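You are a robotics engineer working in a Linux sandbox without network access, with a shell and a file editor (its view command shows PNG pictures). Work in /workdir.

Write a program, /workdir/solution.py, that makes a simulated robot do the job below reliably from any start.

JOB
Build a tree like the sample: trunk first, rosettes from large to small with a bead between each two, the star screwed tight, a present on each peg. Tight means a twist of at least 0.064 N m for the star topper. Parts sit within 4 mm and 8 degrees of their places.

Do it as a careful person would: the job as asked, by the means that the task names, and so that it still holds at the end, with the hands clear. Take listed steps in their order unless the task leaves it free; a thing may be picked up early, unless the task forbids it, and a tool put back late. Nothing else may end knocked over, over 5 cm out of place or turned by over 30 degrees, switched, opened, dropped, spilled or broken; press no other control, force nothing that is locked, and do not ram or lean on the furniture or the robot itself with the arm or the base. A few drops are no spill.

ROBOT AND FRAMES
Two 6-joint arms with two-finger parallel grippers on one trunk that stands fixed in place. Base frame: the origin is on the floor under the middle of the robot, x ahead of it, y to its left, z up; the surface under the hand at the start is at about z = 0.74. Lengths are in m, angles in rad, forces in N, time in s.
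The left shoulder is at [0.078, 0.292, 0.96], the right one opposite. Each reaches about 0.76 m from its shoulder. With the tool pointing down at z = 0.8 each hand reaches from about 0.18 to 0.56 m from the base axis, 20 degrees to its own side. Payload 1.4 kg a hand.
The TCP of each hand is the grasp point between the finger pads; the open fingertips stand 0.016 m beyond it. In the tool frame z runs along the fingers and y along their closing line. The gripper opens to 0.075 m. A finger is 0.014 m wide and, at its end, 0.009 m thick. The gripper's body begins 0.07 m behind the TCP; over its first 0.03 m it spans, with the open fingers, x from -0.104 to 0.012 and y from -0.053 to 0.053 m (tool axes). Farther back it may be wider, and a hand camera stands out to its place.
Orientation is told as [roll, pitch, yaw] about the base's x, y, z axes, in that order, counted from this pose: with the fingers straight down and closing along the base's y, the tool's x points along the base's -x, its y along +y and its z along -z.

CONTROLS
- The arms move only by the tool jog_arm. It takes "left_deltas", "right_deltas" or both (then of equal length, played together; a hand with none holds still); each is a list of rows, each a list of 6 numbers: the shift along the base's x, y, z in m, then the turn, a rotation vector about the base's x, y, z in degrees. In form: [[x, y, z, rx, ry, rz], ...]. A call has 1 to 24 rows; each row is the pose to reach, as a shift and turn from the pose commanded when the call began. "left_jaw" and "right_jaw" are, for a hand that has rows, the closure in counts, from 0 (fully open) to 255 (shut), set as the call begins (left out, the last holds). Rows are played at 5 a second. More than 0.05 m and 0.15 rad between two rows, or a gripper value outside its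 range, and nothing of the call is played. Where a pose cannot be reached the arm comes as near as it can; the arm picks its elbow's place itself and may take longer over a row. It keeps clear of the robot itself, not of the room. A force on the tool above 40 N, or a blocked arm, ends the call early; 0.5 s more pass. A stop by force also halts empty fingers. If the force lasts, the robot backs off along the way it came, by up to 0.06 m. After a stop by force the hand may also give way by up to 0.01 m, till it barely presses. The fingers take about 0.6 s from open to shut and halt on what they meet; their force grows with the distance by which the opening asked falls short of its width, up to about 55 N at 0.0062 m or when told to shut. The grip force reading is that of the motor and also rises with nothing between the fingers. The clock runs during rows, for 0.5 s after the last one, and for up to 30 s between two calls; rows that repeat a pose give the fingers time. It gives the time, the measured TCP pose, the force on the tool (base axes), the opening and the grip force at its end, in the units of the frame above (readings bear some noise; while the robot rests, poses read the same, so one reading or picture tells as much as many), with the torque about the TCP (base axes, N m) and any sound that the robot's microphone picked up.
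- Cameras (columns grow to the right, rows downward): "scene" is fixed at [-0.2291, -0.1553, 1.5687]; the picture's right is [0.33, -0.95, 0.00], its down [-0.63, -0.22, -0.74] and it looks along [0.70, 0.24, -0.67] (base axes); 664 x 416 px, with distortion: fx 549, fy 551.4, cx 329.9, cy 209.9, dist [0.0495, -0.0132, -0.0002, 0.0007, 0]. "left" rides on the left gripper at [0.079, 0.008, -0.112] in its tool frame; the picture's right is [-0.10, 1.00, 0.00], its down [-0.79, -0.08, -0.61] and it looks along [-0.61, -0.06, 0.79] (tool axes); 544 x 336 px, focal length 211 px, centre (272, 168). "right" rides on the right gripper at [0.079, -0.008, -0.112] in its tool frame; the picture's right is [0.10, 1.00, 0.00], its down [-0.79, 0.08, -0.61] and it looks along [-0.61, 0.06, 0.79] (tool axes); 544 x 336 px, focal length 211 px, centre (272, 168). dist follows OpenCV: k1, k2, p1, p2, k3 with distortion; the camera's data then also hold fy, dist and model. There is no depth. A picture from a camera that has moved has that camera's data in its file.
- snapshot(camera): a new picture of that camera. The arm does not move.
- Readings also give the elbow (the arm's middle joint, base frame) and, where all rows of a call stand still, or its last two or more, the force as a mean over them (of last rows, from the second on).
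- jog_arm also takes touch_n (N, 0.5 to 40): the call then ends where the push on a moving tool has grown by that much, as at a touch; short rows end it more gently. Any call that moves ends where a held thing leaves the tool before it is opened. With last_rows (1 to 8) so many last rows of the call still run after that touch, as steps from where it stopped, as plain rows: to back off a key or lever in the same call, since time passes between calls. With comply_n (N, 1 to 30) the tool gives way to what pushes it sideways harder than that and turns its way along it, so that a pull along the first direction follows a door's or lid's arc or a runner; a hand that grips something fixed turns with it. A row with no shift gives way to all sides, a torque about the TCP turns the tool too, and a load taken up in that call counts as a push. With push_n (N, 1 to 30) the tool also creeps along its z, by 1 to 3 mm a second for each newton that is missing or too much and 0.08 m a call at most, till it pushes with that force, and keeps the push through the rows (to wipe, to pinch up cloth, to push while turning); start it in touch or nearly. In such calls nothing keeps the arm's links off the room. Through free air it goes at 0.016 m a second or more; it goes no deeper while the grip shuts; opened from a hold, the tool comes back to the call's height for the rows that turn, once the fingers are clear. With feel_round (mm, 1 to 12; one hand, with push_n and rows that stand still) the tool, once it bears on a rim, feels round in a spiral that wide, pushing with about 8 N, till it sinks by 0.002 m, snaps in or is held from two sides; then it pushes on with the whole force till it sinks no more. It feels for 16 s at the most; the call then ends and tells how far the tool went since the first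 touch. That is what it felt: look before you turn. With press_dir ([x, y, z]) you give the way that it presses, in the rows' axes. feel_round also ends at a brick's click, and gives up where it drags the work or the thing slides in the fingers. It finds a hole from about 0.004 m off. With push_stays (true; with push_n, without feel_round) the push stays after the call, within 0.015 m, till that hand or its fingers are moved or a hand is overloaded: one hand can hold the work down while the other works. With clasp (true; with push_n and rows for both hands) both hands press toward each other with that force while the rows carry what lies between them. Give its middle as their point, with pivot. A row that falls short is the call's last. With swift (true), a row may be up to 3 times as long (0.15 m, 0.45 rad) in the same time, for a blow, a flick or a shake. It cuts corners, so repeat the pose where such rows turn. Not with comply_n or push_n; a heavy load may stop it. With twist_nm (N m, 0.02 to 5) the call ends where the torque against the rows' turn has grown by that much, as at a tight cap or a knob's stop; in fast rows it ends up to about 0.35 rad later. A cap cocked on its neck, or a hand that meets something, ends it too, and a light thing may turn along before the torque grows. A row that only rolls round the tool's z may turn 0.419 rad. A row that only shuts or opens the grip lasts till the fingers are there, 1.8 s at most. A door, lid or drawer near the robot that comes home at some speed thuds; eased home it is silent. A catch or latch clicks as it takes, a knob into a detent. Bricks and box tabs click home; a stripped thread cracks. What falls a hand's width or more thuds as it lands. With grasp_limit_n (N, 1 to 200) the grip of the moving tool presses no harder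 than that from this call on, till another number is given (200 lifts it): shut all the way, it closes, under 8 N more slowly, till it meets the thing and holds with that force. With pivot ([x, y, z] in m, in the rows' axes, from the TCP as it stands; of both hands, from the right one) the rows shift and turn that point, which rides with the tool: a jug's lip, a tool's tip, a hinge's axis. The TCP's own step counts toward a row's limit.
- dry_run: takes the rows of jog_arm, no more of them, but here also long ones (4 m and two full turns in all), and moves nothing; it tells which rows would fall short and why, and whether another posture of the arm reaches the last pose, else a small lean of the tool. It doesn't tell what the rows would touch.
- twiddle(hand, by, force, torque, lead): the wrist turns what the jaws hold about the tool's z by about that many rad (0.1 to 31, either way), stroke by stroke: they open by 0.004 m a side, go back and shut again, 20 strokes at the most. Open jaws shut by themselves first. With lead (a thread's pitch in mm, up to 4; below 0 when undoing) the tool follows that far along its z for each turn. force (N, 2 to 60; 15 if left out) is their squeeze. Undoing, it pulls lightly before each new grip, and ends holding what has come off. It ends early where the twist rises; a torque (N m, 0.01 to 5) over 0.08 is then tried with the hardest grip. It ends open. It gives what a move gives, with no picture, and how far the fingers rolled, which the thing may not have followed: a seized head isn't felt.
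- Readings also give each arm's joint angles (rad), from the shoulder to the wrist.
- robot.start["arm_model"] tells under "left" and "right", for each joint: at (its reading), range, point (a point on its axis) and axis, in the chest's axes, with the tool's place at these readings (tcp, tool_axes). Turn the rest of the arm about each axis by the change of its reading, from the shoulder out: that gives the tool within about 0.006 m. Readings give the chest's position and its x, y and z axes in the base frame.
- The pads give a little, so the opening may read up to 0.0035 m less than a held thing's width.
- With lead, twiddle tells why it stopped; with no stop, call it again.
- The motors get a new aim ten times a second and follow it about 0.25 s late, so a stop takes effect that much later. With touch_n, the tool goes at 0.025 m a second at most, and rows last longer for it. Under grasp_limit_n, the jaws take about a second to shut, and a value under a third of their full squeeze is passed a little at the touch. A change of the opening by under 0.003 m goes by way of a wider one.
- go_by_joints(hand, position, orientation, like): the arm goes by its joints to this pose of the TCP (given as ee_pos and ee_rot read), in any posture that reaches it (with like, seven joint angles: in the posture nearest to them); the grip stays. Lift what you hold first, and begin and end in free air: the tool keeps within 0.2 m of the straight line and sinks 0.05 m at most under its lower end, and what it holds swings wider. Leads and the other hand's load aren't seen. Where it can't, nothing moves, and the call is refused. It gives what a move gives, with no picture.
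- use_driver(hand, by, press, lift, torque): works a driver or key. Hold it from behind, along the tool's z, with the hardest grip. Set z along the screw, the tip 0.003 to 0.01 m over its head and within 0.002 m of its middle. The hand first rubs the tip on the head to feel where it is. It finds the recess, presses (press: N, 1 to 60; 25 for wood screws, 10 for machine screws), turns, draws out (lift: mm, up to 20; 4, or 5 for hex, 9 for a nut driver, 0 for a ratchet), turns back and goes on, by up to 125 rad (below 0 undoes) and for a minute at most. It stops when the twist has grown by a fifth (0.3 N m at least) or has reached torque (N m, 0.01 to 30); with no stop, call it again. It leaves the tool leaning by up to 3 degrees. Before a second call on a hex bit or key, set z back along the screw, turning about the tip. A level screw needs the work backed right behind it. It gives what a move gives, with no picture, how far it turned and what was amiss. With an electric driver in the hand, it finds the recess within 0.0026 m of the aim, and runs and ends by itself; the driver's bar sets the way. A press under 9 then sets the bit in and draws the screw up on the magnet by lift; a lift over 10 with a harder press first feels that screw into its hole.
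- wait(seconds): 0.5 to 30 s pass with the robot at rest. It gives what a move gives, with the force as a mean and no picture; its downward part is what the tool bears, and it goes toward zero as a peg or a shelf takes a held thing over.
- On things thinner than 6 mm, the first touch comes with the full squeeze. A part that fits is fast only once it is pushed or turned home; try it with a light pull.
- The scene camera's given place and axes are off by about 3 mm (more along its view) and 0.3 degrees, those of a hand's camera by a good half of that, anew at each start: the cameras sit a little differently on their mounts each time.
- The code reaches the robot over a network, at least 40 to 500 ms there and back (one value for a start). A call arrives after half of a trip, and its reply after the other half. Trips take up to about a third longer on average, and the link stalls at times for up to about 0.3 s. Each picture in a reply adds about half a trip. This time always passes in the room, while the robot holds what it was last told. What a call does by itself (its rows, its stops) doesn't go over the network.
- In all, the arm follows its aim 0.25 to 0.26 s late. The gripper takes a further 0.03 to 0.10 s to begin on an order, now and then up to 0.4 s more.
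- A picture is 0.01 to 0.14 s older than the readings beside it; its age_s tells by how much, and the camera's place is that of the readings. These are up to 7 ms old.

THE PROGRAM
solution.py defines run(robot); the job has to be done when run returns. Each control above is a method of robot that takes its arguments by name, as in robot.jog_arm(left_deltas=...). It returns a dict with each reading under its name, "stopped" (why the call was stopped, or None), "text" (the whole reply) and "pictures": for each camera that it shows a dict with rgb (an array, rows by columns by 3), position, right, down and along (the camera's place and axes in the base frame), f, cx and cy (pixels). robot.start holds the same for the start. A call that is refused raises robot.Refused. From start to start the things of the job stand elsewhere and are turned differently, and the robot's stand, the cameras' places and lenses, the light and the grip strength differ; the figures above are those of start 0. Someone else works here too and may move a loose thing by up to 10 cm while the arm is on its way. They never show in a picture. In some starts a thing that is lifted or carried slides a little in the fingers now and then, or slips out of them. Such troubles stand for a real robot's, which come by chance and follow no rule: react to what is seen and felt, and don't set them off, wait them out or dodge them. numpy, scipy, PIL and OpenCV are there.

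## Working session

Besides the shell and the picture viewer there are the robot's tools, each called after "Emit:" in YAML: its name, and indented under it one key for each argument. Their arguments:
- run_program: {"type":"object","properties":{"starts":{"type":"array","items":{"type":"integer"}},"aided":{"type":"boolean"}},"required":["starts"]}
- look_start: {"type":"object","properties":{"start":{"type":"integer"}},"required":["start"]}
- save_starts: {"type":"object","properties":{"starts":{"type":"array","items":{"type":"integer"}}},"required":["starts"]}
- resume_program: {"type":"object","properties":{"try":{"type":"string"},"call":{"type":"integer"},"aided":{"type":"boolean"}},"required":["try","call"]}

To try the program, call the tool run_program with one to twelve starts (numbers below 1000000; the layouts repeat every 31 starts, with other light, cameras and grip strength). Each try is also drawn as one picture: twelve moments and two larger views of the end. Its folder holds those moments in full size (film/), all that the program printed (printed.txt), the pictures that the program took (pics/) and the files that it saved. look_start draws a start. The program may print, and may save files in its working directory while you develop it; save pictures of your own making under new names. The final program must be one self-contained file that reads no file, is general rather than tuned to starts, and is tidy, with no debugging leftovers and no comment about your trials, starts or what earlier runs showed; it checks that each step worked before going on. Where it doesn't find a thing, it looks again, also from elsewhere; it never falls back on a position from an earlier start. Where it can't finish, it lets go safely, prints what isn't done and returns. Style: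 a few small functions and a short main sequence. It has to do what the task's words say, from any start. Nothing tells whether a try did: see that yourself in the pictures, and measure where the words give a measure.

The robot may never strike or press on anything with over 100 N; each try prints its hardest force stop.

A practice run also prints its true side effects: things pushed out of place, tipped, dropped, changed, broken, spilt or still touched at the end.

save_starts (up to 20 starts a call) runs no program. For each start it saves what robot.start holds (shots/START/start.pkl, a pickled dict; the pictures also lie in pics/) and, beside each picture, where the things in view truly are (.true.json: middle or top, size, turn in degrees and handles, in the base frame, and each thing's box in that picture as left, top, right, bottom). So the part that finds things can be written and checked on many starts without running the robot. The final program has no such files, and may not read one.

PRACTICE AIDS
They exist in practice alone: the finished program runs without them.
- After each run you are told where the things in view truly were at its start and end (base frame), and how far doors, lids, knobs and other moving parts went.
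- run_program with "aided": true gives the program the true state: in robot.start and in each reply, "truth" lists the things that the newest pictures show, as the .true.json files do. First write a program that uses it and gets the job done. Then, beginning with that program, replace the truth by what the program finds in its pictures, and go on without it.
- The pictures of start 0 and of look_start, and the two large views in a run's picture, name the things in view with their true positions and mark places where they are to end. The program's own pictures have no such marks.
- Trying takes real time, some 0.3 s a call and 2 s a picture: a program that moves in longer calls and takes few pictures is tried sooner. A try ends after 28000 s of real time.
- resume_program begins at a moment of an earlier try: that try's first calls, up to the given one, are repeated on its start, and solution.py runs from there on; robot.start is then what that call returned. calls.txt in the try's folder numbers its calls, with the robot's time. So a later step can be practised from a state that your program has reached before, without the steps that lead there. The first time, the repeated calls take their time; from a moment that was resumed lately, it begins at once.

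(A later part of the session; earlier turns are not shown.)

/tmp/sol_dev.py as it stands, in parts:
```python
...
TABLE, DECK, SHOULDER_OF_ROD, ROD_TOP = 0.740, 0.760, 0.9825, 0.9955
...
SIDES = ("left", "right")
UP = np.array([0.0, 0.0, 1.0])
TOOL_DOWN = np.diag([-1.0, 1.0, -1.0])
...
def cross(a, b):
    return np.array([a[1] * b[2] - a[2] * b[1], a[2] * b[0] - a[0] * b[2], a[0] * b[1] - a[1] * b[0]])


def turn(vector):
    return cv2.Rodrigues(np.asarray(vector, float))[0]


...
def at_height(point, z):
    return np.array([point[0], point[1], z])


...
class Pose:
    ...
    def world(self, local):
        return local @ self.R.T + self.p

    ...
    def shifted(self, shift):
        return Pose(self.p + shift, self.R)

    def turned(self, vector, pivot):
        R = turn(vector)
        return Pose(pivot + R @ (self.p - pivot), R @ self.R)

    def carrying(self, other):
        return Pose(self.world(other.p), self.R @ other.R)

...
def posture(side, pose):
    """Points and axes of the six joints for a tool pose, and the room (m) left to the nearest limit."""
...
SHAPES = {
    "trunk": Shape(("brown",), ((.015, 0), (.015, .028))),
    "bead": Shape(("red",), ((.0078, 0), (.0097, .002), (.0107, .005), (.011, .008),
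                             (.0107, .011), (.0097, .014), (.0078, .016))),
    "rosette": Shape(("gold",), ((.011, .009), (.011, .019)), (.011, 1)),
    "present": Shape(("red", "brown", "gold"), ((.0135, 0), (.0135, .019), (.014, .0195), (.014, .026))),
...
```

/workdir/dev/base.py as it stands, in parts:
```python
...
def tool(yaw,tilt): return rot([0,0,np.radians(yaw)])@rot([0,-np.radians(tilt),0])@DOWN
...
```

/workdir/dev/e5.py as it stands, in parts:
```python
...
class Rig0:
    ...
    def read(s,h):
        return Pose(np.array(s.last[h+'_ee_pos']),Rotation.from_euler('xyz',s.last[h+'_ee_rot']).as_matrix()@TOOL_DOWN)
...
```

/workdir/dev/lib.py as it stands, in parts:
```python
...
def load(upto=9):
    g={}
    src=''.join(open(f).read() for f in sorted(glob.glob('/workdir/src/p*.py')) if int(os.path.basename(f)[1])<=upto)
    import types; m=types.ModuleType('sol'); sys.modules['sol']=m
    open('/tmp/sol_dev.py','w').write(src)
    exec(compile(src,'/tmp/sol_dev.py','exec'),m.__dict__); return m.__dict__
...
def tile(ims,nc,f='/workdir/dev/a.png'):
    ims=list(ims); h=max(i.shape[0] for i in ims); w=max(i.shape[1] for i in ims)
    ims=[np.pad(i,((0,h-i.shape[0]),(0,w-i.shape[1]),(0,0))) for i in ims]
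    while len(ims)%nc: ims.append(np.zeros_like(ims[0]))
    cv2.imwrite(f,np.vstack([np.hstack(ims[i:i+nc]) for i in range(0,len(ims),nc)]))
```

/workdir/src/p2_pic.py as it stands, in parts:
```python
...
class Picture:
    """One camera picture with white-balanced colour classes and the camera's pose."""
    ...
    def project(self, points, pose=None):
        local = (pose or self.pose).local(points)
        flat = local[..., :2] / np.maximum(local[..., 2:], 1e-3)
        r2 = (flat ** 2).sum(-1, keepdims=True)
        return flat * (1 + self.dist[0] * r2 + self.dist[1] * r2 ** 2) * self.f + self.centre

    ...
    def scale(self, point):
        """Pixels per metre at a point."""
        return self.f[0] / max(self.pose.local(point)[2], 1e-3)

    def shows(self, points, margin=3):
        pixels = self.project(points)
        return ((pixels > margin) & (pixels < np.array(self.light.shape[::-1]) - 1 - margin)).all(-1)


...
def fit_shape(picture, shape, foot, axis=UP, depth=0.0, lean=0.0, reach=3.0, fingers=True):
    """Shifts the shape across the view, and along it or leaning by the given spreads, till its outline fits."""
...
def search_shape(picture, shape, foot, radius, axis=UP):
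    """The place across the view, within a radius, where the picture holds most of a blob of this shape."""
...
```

```bash
cd /workdir; cat src/p2_pic.py; cat dev/lib.py; cat dev/c3.py; cat dev/e5.py
```

```text
# Hue range (degrees) and least saturation of each material, in log ratios of red, green and blue.
COLOURS = {"red": (-15, 22, 0.40), "brown": (22, 50, 0.17), "wood": (48, 76, 0.17),
           "gold": (62, 92, 0.40), "brass": (52, 92, 0.22), "green": (112, 178, 0.22)}


class Picture:
    """One camera picture with white-balanced colour classes and the camera's pose."""

    def __init__(self, name, data, tool=None):
        self.name, self.tool = name, tool
        self.rgb = data["rgb"].astype(np.float32)
        axes = np.column_stack([data["right"], data["down"], data["along"]])
        self.read = self.pose = Pose(np.array(data["position"]), Rotation.from_matrix(axes).as_matrix())
        self.f = np.array([data["f"], data.get("fy", data["f"])])
        self.centre = np.array([data["cx"], data["cy"]]) - 0.5
        self.dist = np.array(data.get("dist", np.zeros(5)), float)
        logs = np.log(self.rgb + 6)
        ratios = logs[..., :2] - logs[..., 1:]
        plain = (self.rgb.min(2) > 70) & (self.rgb.max(2) < 250)
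        ratios -= np.median(ratios[plain], axis=0)
        self.saturation = np.hypot(ratios[..., 0], ratios[..., 1])
        self.hue = np.degrees(np.arctan2(ratios[..., 1], ratios[..., 0]))
        self.light = self.rgb.mean(2) / np.median(self.rgb[plain])
        self.dark = (self.light < 0.5) & (self.saturation < 0.15)

    def colour(self, *names):
        """How much each pixel looks like one of these materials, from 0 to 1."""
        shares = [np.clip(np.minimum(self.hue - low, high - self.hue) / 8 + 0.5, 0, 1)
                  * np.clip((self.saturation / least - 1) * 1.5 + 0.5, 0, 1)
                  for low, high, least in (COLOURS[name] for name in names)]
        return np.minimum(sum(shares), 1) * (self.light > 0.05)

    def project(self, points, pose=None):
        local = (pose or self.pose).local(points)
        flat = local[..., :2] / np.maximum(local[..., 2:], 1e-3)
        r2 = (flat ** 2).sum(-1, keepdims=True)
        return flat * (1 + self.dist[0] * r2 + self.dist[1] * r2 ** 2) * self.f + self.centre

    def rays(self, pixels):
        flat = (np.asarray(pixels, float) - self.centre) / self.f
        r2 = (flat ** 2).sum(-1, keepdims=True)
        flat = flat / (1 + self.dist[0] * r2 + self.dist[1] * r2 ** 2)
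        return unit(np.concatenate([flat, np.ones_like(r2)], axis=-1)) @ self.pose.R.T

    def on_plane(self, pixels, z):
        rays = self.rays(pixels)
        return self.pose.p + rays * (z - self.pose.p[2]) / np.minimum(rays[..., 2:], -1e-3)

    def scale(self, point):
        """Pixels per metre at a point."""
        return self.f[0] / max(self.pose.local(point)[2], 1e-3)

    def shows(self, points, margin=3):
        pixels = self.project(points)
        return ((pixels > margin) & (pixels < np.array(self.light.shape[::-1]) - 1 - margin)).all(-1)


def sample(image, pixels):
    pixels = np.asarray(pixels, np.float32)
    flat = pixels.reshape(-1, pixels.shape[-2], 2)
    values = cv2.remap(image.astype(np.float32), flat[..., 0], flat[..., 1], cv2.INTER_LINEAR)
    return values.reshape(pixels.shape[:-1] + image.shape[2:])


@dataclass
class Shape:
    """A solid of revolution: its colours, its (radius, height) profile, and the heights where its outline shows."""
    colours: tuple
    profile: tuple
    shown: tuple = (-1.0, 1.0)

    @property
    def radius(self):
        return max(r for r, _ in self.profile)

    def rings(self, axis):
        a = unit(cross(axis, [0.6, 0.8, 0.0]) if abs(axis[2]) > 0.5 else cross(axis, UP))
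        angles = np.linspace(0, 2 * np.pi, 40, endpoint=False)[:, None]
        circle = np.cos(angles) * a + np.sin(angles) * cross(axis, a)
        return np.vstack([r * circle + z * axis for r, z in self.profile])


SHAPES = {
    "trunk": Shape(("brown",), ((.015, 0), (.015, .028))),
    "bead": Shape(("red",), ((.0078, 0), (.0097, .002), (.0107, .005), (.011, .008),
                             (.0107, .011), (.0097, .014), (.0078, .016))),
    "rosette": Shape(("gold",), ((.011, .009), (.011, .019)), (.011, 1)),
    "present": Shape(("red", "brown", "gold"), ((.0135, 0), (.0135, .019), (.014, .0195), (.014, .026))),
    "star": Shape(("brass",), ((.012, 0), (.012, .0075)), (-1, .007)),
    "rod": Shape(("wood",), ((.004, 0), (.004, SHOULDER_OF_ROD - DECK))),
    "peg": Shape(("wood",), ((.004, 0), (.004, PEG_HEIGHT))),
}


def outline(picture, shape, foot, axis, count=48):
    """Points on the silhouette as offsets from the foot, and their outward normals in the picture."""
    offsets = shape.rings(axis)
    hull = cv2.convexHull(picture.project(foot + offsets).astype(np.float32), returnPoints=False)[:, 0]
    offsets = offsets[np.r_[hull, hull[0]]]
    pixels = picture.project(foot + offsets)
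    run = np.r_[0, np.cumsum(np.linalg.norm(np.diff(pixels, axis=0), axis=1))]
    marks = (np.arange(count) + 0.5) / count * run[-1]
    edges = np.diff(pixels, axis=0)[np.searchsorted(run, marks) - 1]
    offsets = np.column_stack([np.interp(marks, run, column) for column in offsets.T])
    keep = (offsets @ axis > shape.shown[0]) & (offsets @ axis < shape.shown[1]) & picture.shows(foot + offsets)
    return offsets[keep], unit(edges[keep, ::-1] * [1, -1])


def find_edges(picture, member, pixels, normals, reach):
    """Along each normal: how far off the material's edge lies, to a fraction of a pixel, and how clear it is."""
    steps = np.arange(-reach - 2, reach + 2.01, 0.5)
    values = sample(member, pixels[:, None] + steps[:, None] * normals[:, None])
    windows = np.lib.stride_tricks.sliding_window_view(values, 9, axis=1)
    contrast = windows[..., :4].mean(2) - windows[..., 5:].mean(2)
    best = np.argmax(contrast - 0.02 * np.abs(steps[4:-4]), axis=1)
    offset, clear = steps[4:-4][best], contrast[np.arange(len(best)), best]
    fine = np.linspace(-2, 2, 17)
    for _ in range(2):
        line = pixels[:, None] + (offset[:, None] + fine)[..., None] * normals[:, None]
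        colours = sample(picture.rgb, line)
        jump = colours[:, 0] - colours[:, -1]
        inside = ((colours - colours[:, -1:]) * jump[:, None]).sum(2) / ((jump ** 2).sum(1, keepdims=True) + 1)
        offset = offset + np.clip(4 * np.clip(inside, 0, 1).mean(1) - 2, -1, 1)
    return offset, np.clip(clear, 0, 1) * np.clip(np.linalg.norm(jump, axis=1) / 30, 0, 1), line[:, -1]


@dataclass
class Fit:
    foot: np.ndarray
    axis: np.ndarray
    support: float
    shifts: np.ndarray


def fit_shape(picture, shape, foot, axis=UP, depth=0.0, lean=0.0, reach=3.0, fingers=True):
    """Shifts the shape across the view, and along it or leaning by the given spreads, till its outline fits."""
    member = picture.colour(*shape.colours)
    view = unit(foot - picture.pose.p)
    side = unit(cross(view, axis))
    moves = np.array([side, cross(side, view), view])
    spread = np.array([0.02, 0.02, depth + 1e-7, lean + 1e-7])
    state, support = np.zeros(4), 0.0
    for search in (reach, 2.0, 1.5):
        here, leaning = foot + state[:3] @ moves, unit(axis + state[3] * side)
        offsets, normals = outline(picture, shape, here, leaning)
        if len(offsets) < 6:
            return Fit(foot, axis, 0.0, state)
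        pixels = picture.project(here + offsets)
        miss, clear, beyond = find_edges(picture, member, pixels, normals, search)
        if not fingers:
            clear = clear * (sample(picture.dark, beyond) < 0.3)
        nudges = [*moves, np.outer(offsets @ axis, side) - np.outer(offsets @ side, axis)]
        slopes = np.column_stack([((picture.project(here + offsets + 1e-4 * nudge) - pixels) * normals).sum(1) / 1e-4
                                  for nudge in nudges])
        step = np.zeros(4)
        for width in (search, 1.0, 0.5, 0.5):
            weights = clear ** 2 / (1 + ((miss - slopes @ step) / width) ** 2) ** 2 / 0.4 ** 2
            step = np.linalg.solve(slopes.T * weights @ slopes + np.diag(spread ** -2.0),
                                   slopes.T @ (weights * miss) - state / spread ** 2)
        state = state + step
        support = np.mean((clear > 0.35) & (np.abs(miss - slopes @ step) < 0.9))
    return Fit(foot + state[:3] @ moves, unit(axis + state[3] * side), support, state)


def search_shape(picture, shape, foot, radius, axis=UP):
    """The place across the view, within a radius, where the picture holds most of a blob of this shape."""
    pixels = picture.project(foot + shape.rings(axis))
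    reach = int(radius * picture.scale(foot)) + 1
    low = np.floor(pixels.min(0)).astype(int) - 4
    size = np.ceil(pixels.max(0)).astype(int) + 4 - low
    if size.max() > 400 or reach > 300:
        return foot
    body = np.zeros(size[::-1], np.uint8)
    cv2.fillConvexPoly(body, cv2.convexHull(np.round((pixels - low) * 8).astype(np.int32)), 1, shift=3)
    pattern = 1.6 * body - 0.6 * cv2.dilate(body, np.ones((7, 7), np.uint8))
    window = cv2.warpAffine(picture.colour(*shape.colours), np.float32([[1, 0, reach - low[0]], [0, 1, reach - low[1]]]),
                            tuple(size + 2 * reach))
    scores = cv2.matchTemplate(window.astype(np.float32), pattern.astype(np.float32), cv2.TM_CCORR) / body.sum()
    shifts = np.stack(np.meshgrid(*[np.arange(-reach, reach + 1)] * 2), axis=-1)
    best = shifts.reshape(-1, 2)[np.argmax(scores - 0.15 * (shifts ** 2).sum(2) / reach ** 2)]
    return picture.pose.p + picture.rays(picture.project(foot) + best) * np.linalg.norm(foot - picture.pose.p)
import glob,pickle,sys,os
def load(upto=9):
    g={}
    src=''.join(open(f).read() for f in sorted(glob.glob('/workdir/src/p*.py')) if int(os.path.basename(f)[1])<=upto)
    import types; m=types.ModuleType('sol'); sys.modules['sol']=m
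    open('/tmp/sol_dev.py','w').write(src)
    exec(compile(src,'/tmp/sol_dev.py','exec'),m.__dict__); return m.__dict__
import numpy as np,cv2
np.set_printoptions(precision=4,suppress=True,linewidth=200)
def tile(ims,nc,f='/workdir/dev/a.png'):
    ims=list(ims); h=max(i.shape[0] for i in ims); w=max(i.shape[1] for i in ims)
    ims=[np.pad(i,((0,h-i.shape[0]),(0,w-i.shape[1]),(0,0))) for i in ims]
    while len(ims)%nc: ims.append(np.zeros_like(ims[0]))
    cv2.imwrite(f,np.vstack([np.hstack(ims[i:i+nc]) for i in range(0,len(ims),nc)]))
from lib import *
globals().update(load(2))
K={'tree trunk':'trunk','spacer bead':'bead','paper rosette':'rosette','round present':'present','star topper':'star'}
def crop(p,shape,fit,sc=5,h=32):
    off,n=outline(p,shape,fit.foot,fit.axis); px=p.project(fit.foot+off); c=np.round(px.mean(0)).astype(int)
    im=np.pad(p.rgb[:,:,::-1].astype(np.uint8),((h,h),(h,h),(0,0)))[c[1]:c[1]+2*h,c[0]:c[0]+2*h]
    im=cv2.resize(im,None,fx=sc,fy=sc,interpolation=cv2.INTER_CUBIC)
    for u in (px-c+h+.5)*sc-.5: cv2.circle(im,tuple(np.round(u).astype(int).tolist()),1,(255,255,0),-1)
    im=im[::-1,::-1].copy(); cv2.putText(im,'%.2f'%fit.support,(3,15),0,.5,(255,0,255)); return im
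if __name__=='__main__':
  ims=[]
  for s in [3,5,8]:
    S=pickle.load(open(f'runs/007_start{s}/shots.pkl','rb'))
    for sh in S[7:15]:
        p=Picture(sh['cam'],sh['pic']); tcp=np.array(sh['state'][sh['cam']+'_ee_pos'])
        t=min([t for t in sh['truth'] if t['name'] in K],key=lambda t:np.linalg.norm(tcp-t['centre']))
        if np.linalg.norm(tcp-t['centre'])>.12: continue
        shape=SHAPES[K[t['name']]]; f=at_height(t['centre'],TABLE)
        f1=search_shape(p,shape,f,0.03); fit=fit_shape(p,shape,f1,depth=0.02)
        print(s,sh['cam'],t['name'],(fit.foot-f)*1000,fit.support); ims.append(crop(p,shape,fit))
  tile(ims,6)
import pickle
class Rig0:
    def __init__(s,robot):
        s.r=robot; s.last=robot.start; s.cmd={h:s.read(h) for h in SIDES}; s.shots=[]; s.log=[]
    def read(s,h):
        return Pose(np.array(s.last[h+'_ee_pos']),Rotation.from_euler('xyz',s.last[h+'_ee_rot']).as_matrix()@TOOL_DOWN)
    def play(s,paths,**k):
        rows={}
        for h,P in paths.items():
            c=s.cmd[h];rows[h]=[]
            for g in P: rows[h]+=c.steps_to(g); c=g
        n=max(map(len,rows.values()))
        for h in rows: rows[h]+=[rows[h][-1]]*(n-len(rows[h]))
        for i in range(0,n,24):
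            a={h+'_deltas':[np.r_[g.p-s.cmd[h].p,np.degrees(turn_vector(g.R@s.cmd[h].R.T))].tolist() for g in rows[h][i:i+24]] for h in rows}
            s.last=s.r.jog_arm(**a,**k)
            if s.last['stopped']: print('STOP',s.last['stopped'])
            for h in rows: s.cmd[h]=rows[h][i:i+24][-1]
        print(s.last['time'],[((s.read(h).p-s.cmd[h].p)*1000).round(1).tolist() for h in SIDES],s.last.get('heard'))
    def snap(s,c,tag):
        r=s.r.snapshot(camera=c)
        s.shots.append(dict(cam=c,tag=tag,pic=r['pictures'][c],truth=r['truth'],state={a:b for a,b in s.last.items() if a not in('pictures','truth','text')}))
def run(robot):
    g=Rig0(robot); sg={'left':1,'right':-1}
    for i,(x,y,z,yaw,tilt) in enumerate([(0.27,0.13,1.04,-5,8),(0.32,0.36,1.05,5,22),(0.34,0.15,1.06,-15,33)]):
        g.play({h:([g.cmd[h].shifted(UP*(1.02-g.cmd[h].p[2]))] if i==0 else [])+[Pose.aimed(np.array([x,y*sg[h],z]),yaw*sg[h],tilt)] for h in SIDES},left_jaw=255,right_jaw=255)
        for h in SIDES: g.snap(h,'survey')
        if i==1: g.snap('scene','survey')
    T={}
    for s in g.shots:
        for t in s['truth']: T[(t['name'],tuple(t['centre']))]=t
    T=list(T.values()); rod=np.array([t for t in T if t['name']=='tree stand'][0]['centre'])
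    obs=np.array([[*t['centre'][:2],t['size'][0]/2,t['foot_top_z'][1]] for t in T if t['name']!='tree stand']+[[*rod[:2],.02,1.0]])
    def target(h,name,k):
        best=[]
        for t in T:
            if t['name'] not in name: continue
            c=np.array(t['centre']); b=bearing(c-arm_base(h))
            for dy in (0,20,-20):
                P=Pose.aimed(at_height(c,t['foot_top_z'][1]+0.04)-0.02*heading(b+dy),b+dy,45,PAD_CORNER)
                if clearance(h,P,obs,0.05)>0.025 and c[1]*sg[h]>-0.08: best.append(P); break
        return best[k%len(best)] if best else None
    for name,k in [(('spacer bead','tree trunk'),0),(('paper rosette',),0),(('round present','star topper'),-1),(('paper rosette',),-1)]:
        paths={}
        for h in SIDES:
            P=target(h,name,k)
            if P is None or (paths and np.linalg.norm(paths['left'][-1].p-P.p)<0.22): continue
            def high(Q):
                v=at_height(Q.p-arm_base(h),0); r=np.linalg.norm(v)
                return Pose(at_height(arm_base(h)+v/r*min(r,0.36),1.0),Q.R)
            paths[h]=[high(g.cmd[h]),high(P),P.shifted(UP*0.03),P]
        for h in SIDES:
            if h not in paths: paths[h]=[high(g.cmd[h]),Pose.aimed(np.array([.33,.25*sg[h],1.0]),0,40)]
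        g.play(paths,left_jaw=85,right_jaw=85)
        for h in SIDES: g.snap(h,'pre')
    g.play({h:[g.cmd[h].shifted(UP*0.03),Pose(np.array([.36,.25*sg[h],1.03]),g.cmd[h].R)] for h in SIDES})
    for h in SIDES:
        o=[x for x in SIDES if x!=h][0]; b=bearing(rod-arm_base(h)); bo=b+80*sg[h]
        P=Pose.aimed(at_height(rod,ROD_TOP+0.035),b,52,PAD_CORNER)
        O=Pose.aimed(at_height(rod,1.0)-0.14*heading(bo),bo,55)
        print(posture(h,P)[2],posture(o,O)[2])
        if h=='right': g.play({o:[g.cmd[o].shifted(-0.1*heading(g.cmd[o].yaw)),O]})
        g.play({h:[P.shifted(-0.1*heading(b)),P],o:[O]},**{h+'_jaw':180,o+'_jaw':0})
        for x in SIDES: g.snap(x,'rod' if x==h else 'watch')
    pickle.dump(g.shots,open('shots.pkl','wb'))
```

```bash
cd /workdir; sed -i "s/exec(compile(src,'\/tmp\/sol_dev.py','exec'),m.__dict__); return m.__dict__/exec(compile(src,'\/tmp\/sol_dev.py','exec'),m.__dict__); return {k:v for k,v in m.__dict__.items() if not k.startswith('__')}/" dev/lib.py; python dev/c3.py
```

```text
3 left spacer bead [  6.831    5.3467 -14.4763] 1.0
3 left paper rosette [  7.0902   5.7785 -12.7891] 1.0
3 right paper rosette [  4.6121   5.6271 -14.6443] 0.9642857142857143
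3 left round present [  4.6607   5.6771 -13.9068] 0.7083333333333334
3 right star topper [  0.0508  -3.1001 -10.5158] 0.9166666666666666
3 left paper rosette [  6.3638   4.2781 -14.9   ] 1.0
3 right paper rosette [  4.9253   3.1104 -14.3451] 0.8571428571428571
5 left spacer bead [ 2.0979 -5.7047  6.3984] 0.9791666666666666
5 right tree trunk [ 1.9865 -1.0609 -2.4376] 0.9375
5 left paper rosette [ 6.4491 -1.0599  6.9628] 1.0
5 right paper rosette [ 7.1591  1.1016 -5.2977] 0.9642857142857143
5 right star topper [  3.4593  -4.5955 -10.5782] 0.9285714285714286
5 left paper rosette [ 6.4296 -2.0778  4.5118] 0.8518518518518519
5 right paper rosette [ 9.3491  0.1331 -7.8832] 0.9629629629629629
8 left spacer bead [  0.8773 -11.8783   6.2399] 0.9583333333333334
8 right tree trunk [ 2.0628  0.6241 -7.712 ] 1.0
8 left paper rosette [ 8.1358 -3.8218  7.2638] 1.0
8 right paper rosette [ 4.6304  3.1065 -7.3453] 1.0
8 left round present [  5.1539 -10.5422   8.5471] 0.875
8 right star topper [ 3.0098 -0.2888 -8.93  ] 0.8888888888888888
8 left paper rosette [  3.7621 -17.997    3.8947] 0.9285714285714286
8 right paper rosette [  9.251    3.2648 -11.2148] 0.9285714285714286
```

View /workdir/dev/a.png

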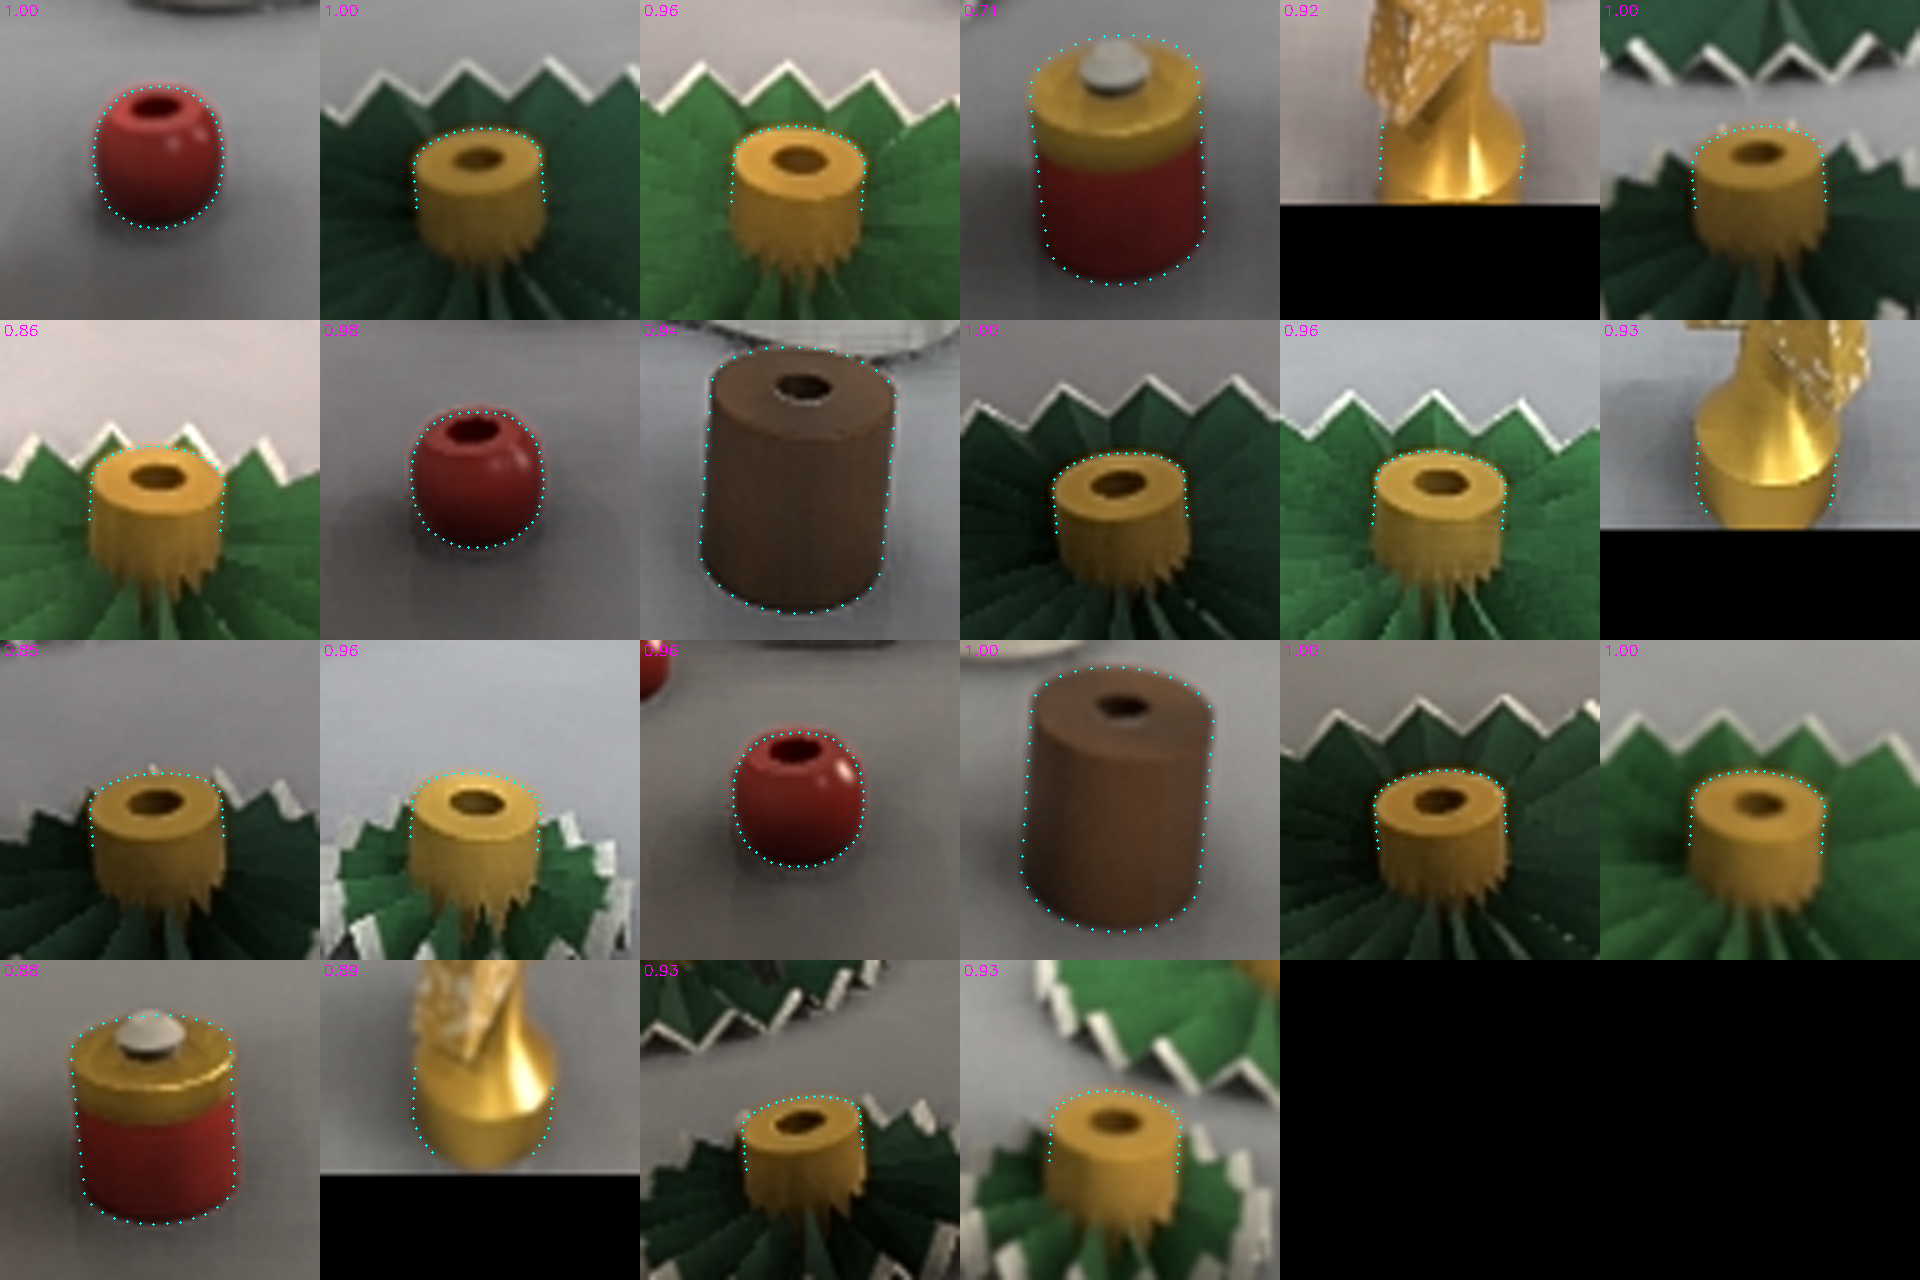

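```bash
cd /workdir
cat > dev/c4.py <<'E'
from lib import *
globals().update(load(2))
K={'tree trunk':'trunk','spacer bead':'bead','paper rosette':'rosette','round present':'present','star topper':'star'}
def readpose(st,h): return Pose(np.array(st[h+'_ee_pos']),Rotation.from_euler('xyz',st[h+'_ee_rot']).as_matrix()@TOOL_DOWN)
def torques(side,tool):
    P,A,_=posture(side,tool)
    M=[(1.24,(P[1]+P[2])/2,1),(.85,(P[2]+P[3])/2,2),(.46,(P[3]+P[4])/2,3),(.35,tool.world(np.array([-.044,0,-.14])),4),(.55,tool.world(np.array([-.03,0,-.09])),5)]
    t=np.zeros(6)
    for m,c,k in M:
        for j in range(k+1): t[j]+=cross(c-P[j],-9.81*m*UP)@A[j]
    return P,A,t
def corrected(p,x):
    P,A,t=p.kin
    dq=x[:6]+x[6:12]*t
    pose=p.read
    pose=pose.carrying(Pose(x[12:15],turn(x[15:18])))
    for j in range(5,-1,-1): pose=pose.turned(A[j]*dq[j],P[j])
    return pose.shifted(x[18:21])
SIG=np.r_[[.03]*6,[.004,.004,.004,.01,.01,.01],[.002]*3,[.004]*3,[.002]*3,.01]
for s in [3,5,7,8]:
    S=pickle.load(open(f'runs/007_start{s}/shots.pkl','rb'))
    for h in SIDES:
        pics=[]
        for i,sh in enumerate(S):
            if sh['cam']!=h or sh['tag'] not in('survey','pre'): continue
            p=Picture(h,sh['pic'],readpose(sh['state'],h)); p.kin=torques(h,p.tool); p.truth=sh['truth']; p.i=i; pics.append(p); p.f0=p.f.copy()
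        x=np.zeros(22)
        for it,rad in enumerate((0.03,0.008,0.004)):
            obs=[]
            for p in pics:
                p.pose=corrected(p,x)
                for t in p.truth:
                    if t['name'] not in K: continue
                    f=at_height(t['centre'],TABLE); shape=SHAPES[K[t['name']]]
                    if not p.shows(f+UP*.01,10) or p.scale(f)<450: continue
                    fit=fit_shape(p,shape,search_shape(p,shape,f,rad),depth=0.0)
                    if fit.support>.75: obs.append((p,f+UP*.01,p.project(fit.foot+UP*.01),K[t['name']]))
            def res(x):
                for p in pics: p.pose=corrected(p,x); p.f=p.f0*(1+x[21])
                return np.r_[np.concatenate([(p.project(f)-u)/.3 for p,f,u,_ in obs]),x/SIG]
            r=least_squares(res,x,loss='soft_l1',x_scale=SIG); x=r.x; e=res(x)[:-22].reshape(-1,2)*.3
        print(s,h,len(obs),'rms px',np.sqrt((e**2).mean()).round(2),'med',np.median(np.abs(e)).round(2))
        print('   off deg',np.degrees(x[:6]).round(2),'sag deg/Nm',np.degrees(x[6:12]).round(2),'cam',(x[12:15]*1e3).round(1),np.degrees(x[15:18]).round(2),'base',(x[18:21]*1e3).round(1),'f',x[21].round(4))
        for p in pics:
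            ee=np.array([ei for ei,o in zip(e,obs) if o[0] is p])
            if len(ee): print('      ',p.i,len(ee),ee.mean(0).round(2),ee.std(0).round(2),p.kin[2].round(2))
E
python dev/c4.py
```

```text
3 left 26 rms px 0.35 med 0.15
   off deg [-0.4  -1.58  0.69 -2.91  1.3  -2.57] sag deg/Nm [ 0.    0.09 -0.03  0.23  0.7   0.  ] cam [-3.7  0.6  0.7] [-0.03 -0.06 -0.01] base [-12.1   1.3  -1.2] f -0.0038
       0 5 [0.04 0.03] [0.11 0.13] [0.   4.83 4.38 0.09 0.01 0.  ]
       2 6 [0.07 0.04] [0.3 0.3] [ 0.    3.35  4.67  0.43  0.01 -0.  ]
       5 3 [-0.15 -0.04] [0.   0.26] [ 0.    3.85  4.9   0.63 -0.05  0.  ]
       7 7 [-0.08  0.07] [0.28 0.54] [0.   3.89 3.36 0.88 0.   0.  ]
       9 1 [-0.42 -0.34] [0. 0.] [ 0.   10.86  4.96  0.88 -0.   -0.  ]
       11 1 [0.92 0.46] [0. 0.] [ 0.    7.88  4.29  0.88 -0.   -0.  ]
       13 3 [0.11 0.24] [0.12 0.46] [ 0.    7.62  4.05  0.88  0.   -0.  ]
3 right 24 rms px 0.69 med 0.19
   off deg [-0.18 -0.3  -0.5  -2.17  1.63  0.48] sag deg/Nm [-0.    0.01  0.    0.13  0.23  0.  ] cam [ 1.2 -1.4 -4. ] [-0.06 -0.31 -0.23] base [-8.1 -6.8 -0.5] f 0.0114
       1 5 [0.01 0.  ] [0.13 0.12] [ 0.    4.72  4.39  0.09 -0.01 -0.  ]
       3 3 [-0.02  0.24] [0.07 0.56] [ 0.    3.47  4.68  0.42 -0.02  0.  ]
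       6 4 [ 0.17 -0.15] [0.16 0.69] [ 0.    3.8   4.9   0.63  0.05 -0.  ]
       8 2 [-0.04 -0.02] [0.13 0.35] [0.   1.95 5.18 0.77 0.05 0.  ]
       10 2 [0.03 0.06] [0.11 0.1 ] [ 0.    9.61  4.61  0.82 -0.09 -0.  ]
       12 8 [-0.16 -0.38] [0.3  1.47] [ 0.    4.68  4.33  0.88 -0.   -0.  ]
5 left 36 rms px 0.47 med 0.17
   off deg [ 0.01 -0.39  0.93  2.8  -0.29  0.79] sag deg/Nm [ 0.    0.04 -0.05  0.03 -0.25 -0.  ] cam [-4.4  2.1  2.9] [0.04 0.26 0.59] base [17.1  2.5  1.5] f -0.0012
       2 7 [-0.04  0.09] [0.17 0.26] [0.   3.43 4.66 0.41 0.02 0.  ]
       5 7 [-0.15 -0.09] [0.19 0.15] [ 0.    3.91  4.91  0.63 -0.05 -0.  ]
       7 7 [ 0.03 -0.13] [0.27 0.54] [ 0.    6.43  3.76  0.89 -0.   -0.  ]
       9 1 [-0.13  0.03] [0. 0.] [ 0.   11.3   5.07  0.88 -0.   -0.  ]
       11 8 [0.11 0.03] [0.18 0.18] [ 0.    2.02  5.18  0.77 -0.05  0.  ]
       13 6 [-0.21  0.69] [0.49 1.05] [0.   6.37 3.81 0.88 0.   0.  ]
5 right 30 rms px 0.56 med 0.17
   off deg [-0.44  0.86 -0.05 -0.47  2.48 -1.13] sag deg/Nm [ 0.   -0.02 -0.06  0.02 -0.28  0.  ] cam [ 1.5  1.1 -2.9] [-0.04  0.05 -0.04] base [ 2.4 -4.1  2.5] f 0.006
       1 1 [ 0.17 -0.19] [0. 0.] [ 0.    4.76  4.38  0.09 -0.   -0.  ]
       3 7 [-0.01 -0.01] [0.11 0.22] [ 0.    3.4   4.66  0.42 -0.01  0.  ]
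       6 6 [-0.05  0.07] [0.13 0.3 ] [ 0.    3.83  4.91  0.63  0.04 -0.  ]
       8 5 [ 0.   -0.93] [0.24 0.65] [0.   7.24 4.11 0.88 0.   0.  ]
       10 1 [-0.02  0.26] [0. 0.] [ 0.   11.78  5.19  0.88  0.    0.  ]
       12 3 [0.52 0.57] [0.81 0.75] [0.   4.61 4.34 0.88 0.   0.  ]
       14 7 [-0.05  0.5 ] [0.18 0.72] [0.   5.99 3.76 0.88 0.   0.  ]
7 left 30 rms px 0.56 med 0.18
   off deg [ 0.06 -1.16  0.23  1.03 -0.41  0.19] sag deg/Nm [-0.    0.06  0.05  0.42  0.13 -0.  ] cam [ 0.4  0.4 -1.4] [0.07 0.04 0.01] base [ 4.6  0.5 -0.5] f 0.0091
       0 7 [ 0.05 -0.03] [0.31 0.18] [0.   4.86 4.37 0.09 0.01 0.  ]
       2 3 [-0.05  0.08] [0.08 0.19] [ 0.    3.39  4.66  0.42  0.02 -0.  ]
       5 4 [-0.1  -0.01] [0.17 0.2 ] [ 0.    3.9   4.9   0.63 -0.05 -0.  ]
       7 9 [0.12 0.39] [0.33 0.87] [ 0.    1.38  4.43  0.89 -0.   -0.  ]
       9 2 [-0.74  0.61] [0.41 0.97] [ 0.    9.52  4.85  0.89 -0.   -0.  ]
       11 1 [1.01 0.01] [0. 0.] [ 0.   10.48  5.1   0.89  0.    0.  ]
       13 4 [ 0.54 -0.08] [0.7  0.05] [ 0.    5.39  4.23  0.89  0.   -0.  ]
7 right 29 rms px 0.48 med 0.17
   off deg [ 0.33  0.06  0.6   1.73 -0.97  0.77] sag deg/Nm [ 0.    0.01 -0.17  0.38 -0.2   0.  ] cam [ 0.2 -0.3 -0.3] [-0.34 -0.17 -0.13] base [ 6.6  1.1 -1.7] f -0.0011
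       1 7 [-0.02 -0.  ] [0.13 0.21] [ 0.    4.76  4.39  0.09 -0.   -0.  ]
       3 3 [-0.03 -0.47] [0.1  1.21] [ 0.    3.41  4.66  0.42 -0.02 -0.  ]
       6 5 [-0.03 -0.09] [0.19 0.22] [ 0.    3.81  4.91  0.63  0.05 -0.  ]
       8 6 [ 0.07 -0.03] [0.14 0.15] [ 0.    3.4   4.22  0.88 -0.   -0.  ]
       10 2 [0.58 0.05] [0.28 0.12] [ 0.    8.7   4.67  0.89 -0.   -0.  ]
       12 2 [0.01 0.69] [0.41 0.57] [0.   1.43 4.99 0.89 0.   0.  ]
       14 4 [-0.46  0.26] [0.44 0.76] [ 0.    5.77  4.16  0.89 -0.   -0.  ]
8 left 25 rms px 1.48 med 0.16
   off deg [-0.78 -0.15  0.19  2.78  1.79 -1.54] sag deg/Nm [-0.    0.04 -0.05  0.23  0.21  0.  ] cam [ 0.2  1.6 -2.8] [0.53 0.14 0.06] base [15.6 -0.5  0.8] f -0.0002
       0 4 [-0.04 -0.04] [0.17 0.09] [ 0.    4.71  4.38  0.09  0.   -0.  ]
       2 5 [-0.01  0.02] [0.22 0.22] [ 0.    3.36  4.68  0.43  0.01 -0.  ]
       5 6 [-0.04  0.02] [0.15 0.19] [ 0.    3.86  4.9   0.63 -0.05 -0.  ]
       7 5 [ 0.28 -0.18] [0.33 0.21] [ 0.    6.08  3.71  0.89 -0.   -0.  ]
       9 1 [-0.06  0.07] [0. 0.] [ 0.   10.18  4.79  0.88 -0.    0.  ]
       11 1 [-0.28 -0.04] [0. 0.] [ 0.   11.96  5.23  0.86  0.    0.  ]
       13 3 [3.08 0.85] [4.97 0.92] [0.   5.98 3.76 0.89 0.   0.  ]
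8 right 31 rms px 0.6 med 0.2
   off deg [-0.29 -0.27 -0.2  -1.12  1.19 -0.8 ] sag deg/Nm [-0.    0.01  0.11  0.14  0.66  0.  ] cam [-0.7  1.8 -1.2] [-0.11 -0.4  -0.19] base [-2.1 -1.4  0.1] f -0.0001
       1 5 [-0.02 -0.03] [0.08 0.17] [ 0.    4.78  4.37  0.09 -0.01 -0.  ]
       3 7 [-0.05 -0.1 ] [0.15 0.35] [ 0.    3.37  4.67  0.42 -0.02  0.  ]
       6 5 [0.09 0.31] [0.2  0.72] [ 0.    3.87  4.91  0.64  0.05 -0.  ]
       8 8 [0.18 0.1 ] [0.34 0.77] [0.   3.87 3.66 0.88 0.   0.  ]
       10 2 [-0.06 -0.45] [0.14 0.43] [ 0.    9.98  4.72  0.88 -0.   -0.  ]
       12 1 [2.58 1.55] [0. 0.] [0.   9.87 5.   0.88 0.   0.  ]
       14 3 [-0.51  0.13] [0.03 0.53] [ 0.    7.36  4.04  0.89 -0.   -0.  ]
```

```bash
cd /workdir; cat > dev/c5.py <<'E'
from lib import *
globals().update(load(2))
exec(open('dev/c4.py').read().split('SIG=')[0].split('globals().update(load(2))')[1])
SIG0=np.r_[[.03]*6,[.002,.002,.002,.005,.005,.005],[.002]*3,[.004]*3,[.02]*3,.005]
data=[]
for s in [3,5,7,8]:
    S=pickle.load(open(f'runs/007_start{s}/shots.pkl','rb'))
    for h in SIDES:
        pics=[]
        for i,sh in enumerate(S):
            if sh['cam']!=h or sh['tag'] not in('survey','pre'): continue
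            p=Picture(h,sh['pic'],readpose(sh['state'],h)); p.kin=torques(h,p.tool); p.truth=sh['truth']; p.i=i; pics.append(p); p.f0=p.f.copy()
        x=np.zeros(22); SIG=SIG0
        for it,rad in enumerate((0.03,0.008,0.004)):
            obs=[]
            for p in pics:
                p.pose=corrected(p,x)
                for t in p.truth:
                    if t['name'] not in K: continue
                    f=at_height(t['centre'],TABLE); shape=SHAPES[K[t['name']]]
                    if not p.shows(f+UP*.01,10) or p.scale(f)<450: continue
                    fit=fit_shape(p,shape,search_shape(p,shape,f,rad),depth=0.0)
                    if fit.support>.8: obs.append((p,f+UP*.01,p.project(fit.foot+UP*.01),K[t['name']]))
            def res(x):
                for p in pics: p.pose=corrected(p,x); p.f=p.f0*(1+x[21])
                return np.r_[np.concatenate([(p.project(f)-u)/.3 for p,f,u,_ in obs]),x/SIG]
            r=least_squares(res,x,loss='soft_l1',x_scale=SIG); x=r.x; e=res(x)[:-22].reshape(-1,2)*.3
        print(s,h,len(obs),'rms px',np.sqrt((e**2).mean()).round(2),'med',np.median(np.abs(e)).round(2),'cost',r.cost.round(1))
        print('   off deg',np.degrees(x[:6]).round(2),'sag deg/Nm',np.degrees(x[6:12]).round(2),'cam',(x[12:15]*1e3).round(1),np.degrees(x[15:18]).round(2),'base',(x[18:21]*1e3).round(1),'f',x[21].round(4))
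        # tcp error at poses
        out=[]
        for p in pics:
            P,A,t=p.kin; dq=x[:6]+x[6:12]*t; pose=p.tool
            for j in range(5,-1,-1): pose=pose.turned(A[j]*dq[j],P[j])
            out.append(((pose.shifted(x[18:21]).p-p.tool.p)*1e3).round(1).tolist())
        print('   tcp',out)
        for ei,o in zip(e,obs): data.append((o[3],o[0].scale(o[1]),ei[0],ei[1],o[2][1]))
for k in K.values():
    for lo,hi in [(450,800),(800,1300),(1300,3000)]:
        a=np.array([d[2:4] for d in data if d[0]==k and lo<d[1]<hi])
        if len(a): print(k,lo,len(a),np.median(a,0).round(2),a.std(0).round(2))
E
python dev/c5.py
```

```text
3 left 24 rms px 0.32 med 0.13 cost 20.4
   off deg [-0.46 -1.25  0.3  -2.77  1.4  -2.67] sag deg/Nm [-0.    0.08 -0.01  0.09  0.08  0.  ] cam [-4.6  1.  -0.1] [-0.04 -0.13 -0.05] base [-12.5   2.5  -2. ] f -0.0038
   tcp [[-3.8, -3.8, 0.5], [-4.0, 4.5, 3.6], [-5.3, -2.4, 6.4], [-3.4, -1.0, 8.5], [-3.7, -0.7, 7.2], [-3.9, -1.0, 8.4], [-3.4, 0.5, 8.5]]
3 right 19 rms px 0.94 med 0.18 cost 39.2
   off deg [-0.24  1.04 -1.26 -1.9   1.56  0.44] sag deg/Nm [-0.   -0.04 -0.02  0.11  0.09 -0.  ] cam [ 0.8 -0.1 -2.3] [-0.18 -0.23 -0.17] base [-11.2  -7.    0.5] f 0.0088
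   tcp [[-2.2, 4.0, 2.7], [2.4, -6.7, 5.4], [-2.0, 2.5, 6.6], [-0.1, -0.5, 8.6], [0.1, -2.5, 7.9], [0.1, 0.6, 7.9], [1.5, -4.2, 7.4]]
5 left 32 rms px 0.3 med 0.13 cost 25.3
   off deg [-0.02  0.05  0.99  2.6  -0.23  0.76] sag deg/Nm [ 0.    0.02 -0.06  0.11 -0.03 -0.  ] cam [-4.   0.6  3.7] [0.06 0.25 0.53] base [17.   2.   5.2] f -0.0017
   tcp [[6.0, 9.8, 2.6], [4.5, -1.3, -0.6], [6.2, 8.2, -3.3], [2.4, 6.8, -6.3], [3.3, 2.9, -8.5], [4.8, 4.8, -4.6], [1.8, 3.6, -6.2]]
5 right 26 rms px 0.36 med 0.12 cost 23.0
   off deg [-0.63  0.39 -0.35 -0.71  2.6  -1.31] sag deg/Nm [ 0.    0.05  0.08  0.   -0.03  0.  ] cam [ 2.  -0.2 -1.2] [-0.15 -0.04 -0.12] base [ 1.6 -3.2  4. ] f 0.0021
   tcp [[2.1, 1.9, 1.8], [6.2, -0.6, 2.3], [3.1, 1.2, 1.5], [1.8, -1.5, 0.3], [1.5, -3.7, -4.9], [3.4, -0.9, 2.1], [2.1, -0.9, 1.5]]
7 left 23 rms px 0.38 med 0.12 cost 16.3
   off deg [ 0.18 -0.44 -0.49  1.33 -0.42  0.24] sag deg/Nm [ 0.    0.03  0.1   0.17  0.07 -0.  ] cam [ 0.  1. -1.] [-0.11 -0.05 -0.04] base [ 3.9  0.9 -2. ] f 0.0056
   tcp [[-1.1, 4.3, -0.1], [-2.2, -0.8, -1.5], [-1.5, 4.2, -2.5], [-0.1, 1.7, -3.7], [-0.8, 2.0, -3.9], [-0.7, 3.1, -4.2], [-0.3, 1.5, -3.3]]
7 right 27 rms px 0.39 med 0.16 cost 24.2
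   off deg [ 0.31  0.19  0.43  1.85 -0.99  0.79] sag deg/Nm [ 0.    0.   -0.16  0.25 -0.11  0.  ] cam [ 0.8  0.4 -1.2] [-0.36 -0.16 -0.14] base [ 6.7  0.7 -2.9] f -0.0013
   tcp [[2.1, -3.9, -2.4], [-0.3, 1.6, -3.7], [1.5, -3.2, -4.6], [1.6, -2.5, -7.4], [1.1, -0.7, -7.6], [1.1, -0.2, -6.2], [1.3, -2.2, -7.8]]
8 left 24 rms px 1.51 med 0.14 cost 54.5
   off deg [-0.78 -0.24  0.31  2.61  1.81 -1.56] sag deg/Nm [ 0.    0.04 -0.01  0.18  0.1   0.  ] cam [-0.1  1.1 -2. ] [0.48 0.09 0.04] base [15.8 -0.1  1.5] f -0.0018
   tcp [[7.1, 7.5, 1.1], [3.7, -2.4, -1.4], [6.0, 5.6, -3.1], [5.4, 5.5, -6.4], [3.5, -0.7, -8.3], [3.4, 1.7, -9.2], [4.6, 3.3, -6.4]]
8 right 27 rms px 0.57 med 0.19 cost 39.2
   off deg [-0.23 -0.06 -0.64 -1.01  1.06 -0.62] sag deg/Nm [-0.   -0.01  0.18  0.07  0.1   0.  ] cam [-0.6  2.  -1.1] [-0.27 -0.26 -0.16] base [-3.3 -2.1 -0.9] f 0.0002
   tcp [[-1.5, 1.2, -0.9], [0.4, -1.5, -0.6], [-1.4, 0.5, -0.4], [-0.2, -0.2, 1.9], [-0.8, -1.8, 1.4], [-1.0, -2.4, 1.1], [-0.3, -1.3, 1.9]]
trunk 450 18 [ 0.03 -0.07] [0.17 0.2 ]
trunk 800 7 [0.17 0.44] [0.24 0.47]
bead 450 77 [-0.01 -0.01] [0.17 0.29]
bead 800 33 [-0.   -0.06] [0.39 0.31]
bead 1300 3 [-0.07 -0.2 ] [0.08 0.25]
rosette 450 30 [-0.02  0.17] [0.23 0.53]
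rosette 800 12 [0.06 0.09] [2.94 0.64]
rosette 1300 2 [-0.07  0.61] [0.16 0.58]
present 450 3 [-0.12  0.13] [0.14 0.31]
present 800 1 [0.06 0.06] [0. 0.]
star 450 12 [ 0.03 -0.11] [0.2  0.67]
star 800 3 [-0.18 -0.5 ] [0.36 2.29]
star 1300 1 [ 0.05 -0.34] [0. 0.]
```

```bash
cd /workdir
cat > dev/v1.py <<'E'
from lib import *
ims=[]
for s in [3,8]:
    S=pickle.load(open(f'runs/007_start{s}/shots.pkl','rb'))
    for i in (0,5,6,15,16,4):
        im=S[i]['pic']['rgb'][:,:,::-1]
        ims.append(im[::-1,::-1].copy() if i!=4 else cv2.resize(im,(544,341))[:336])
tile(ims,3)
E
python dev/v1.py
```

```text
(no output)
```

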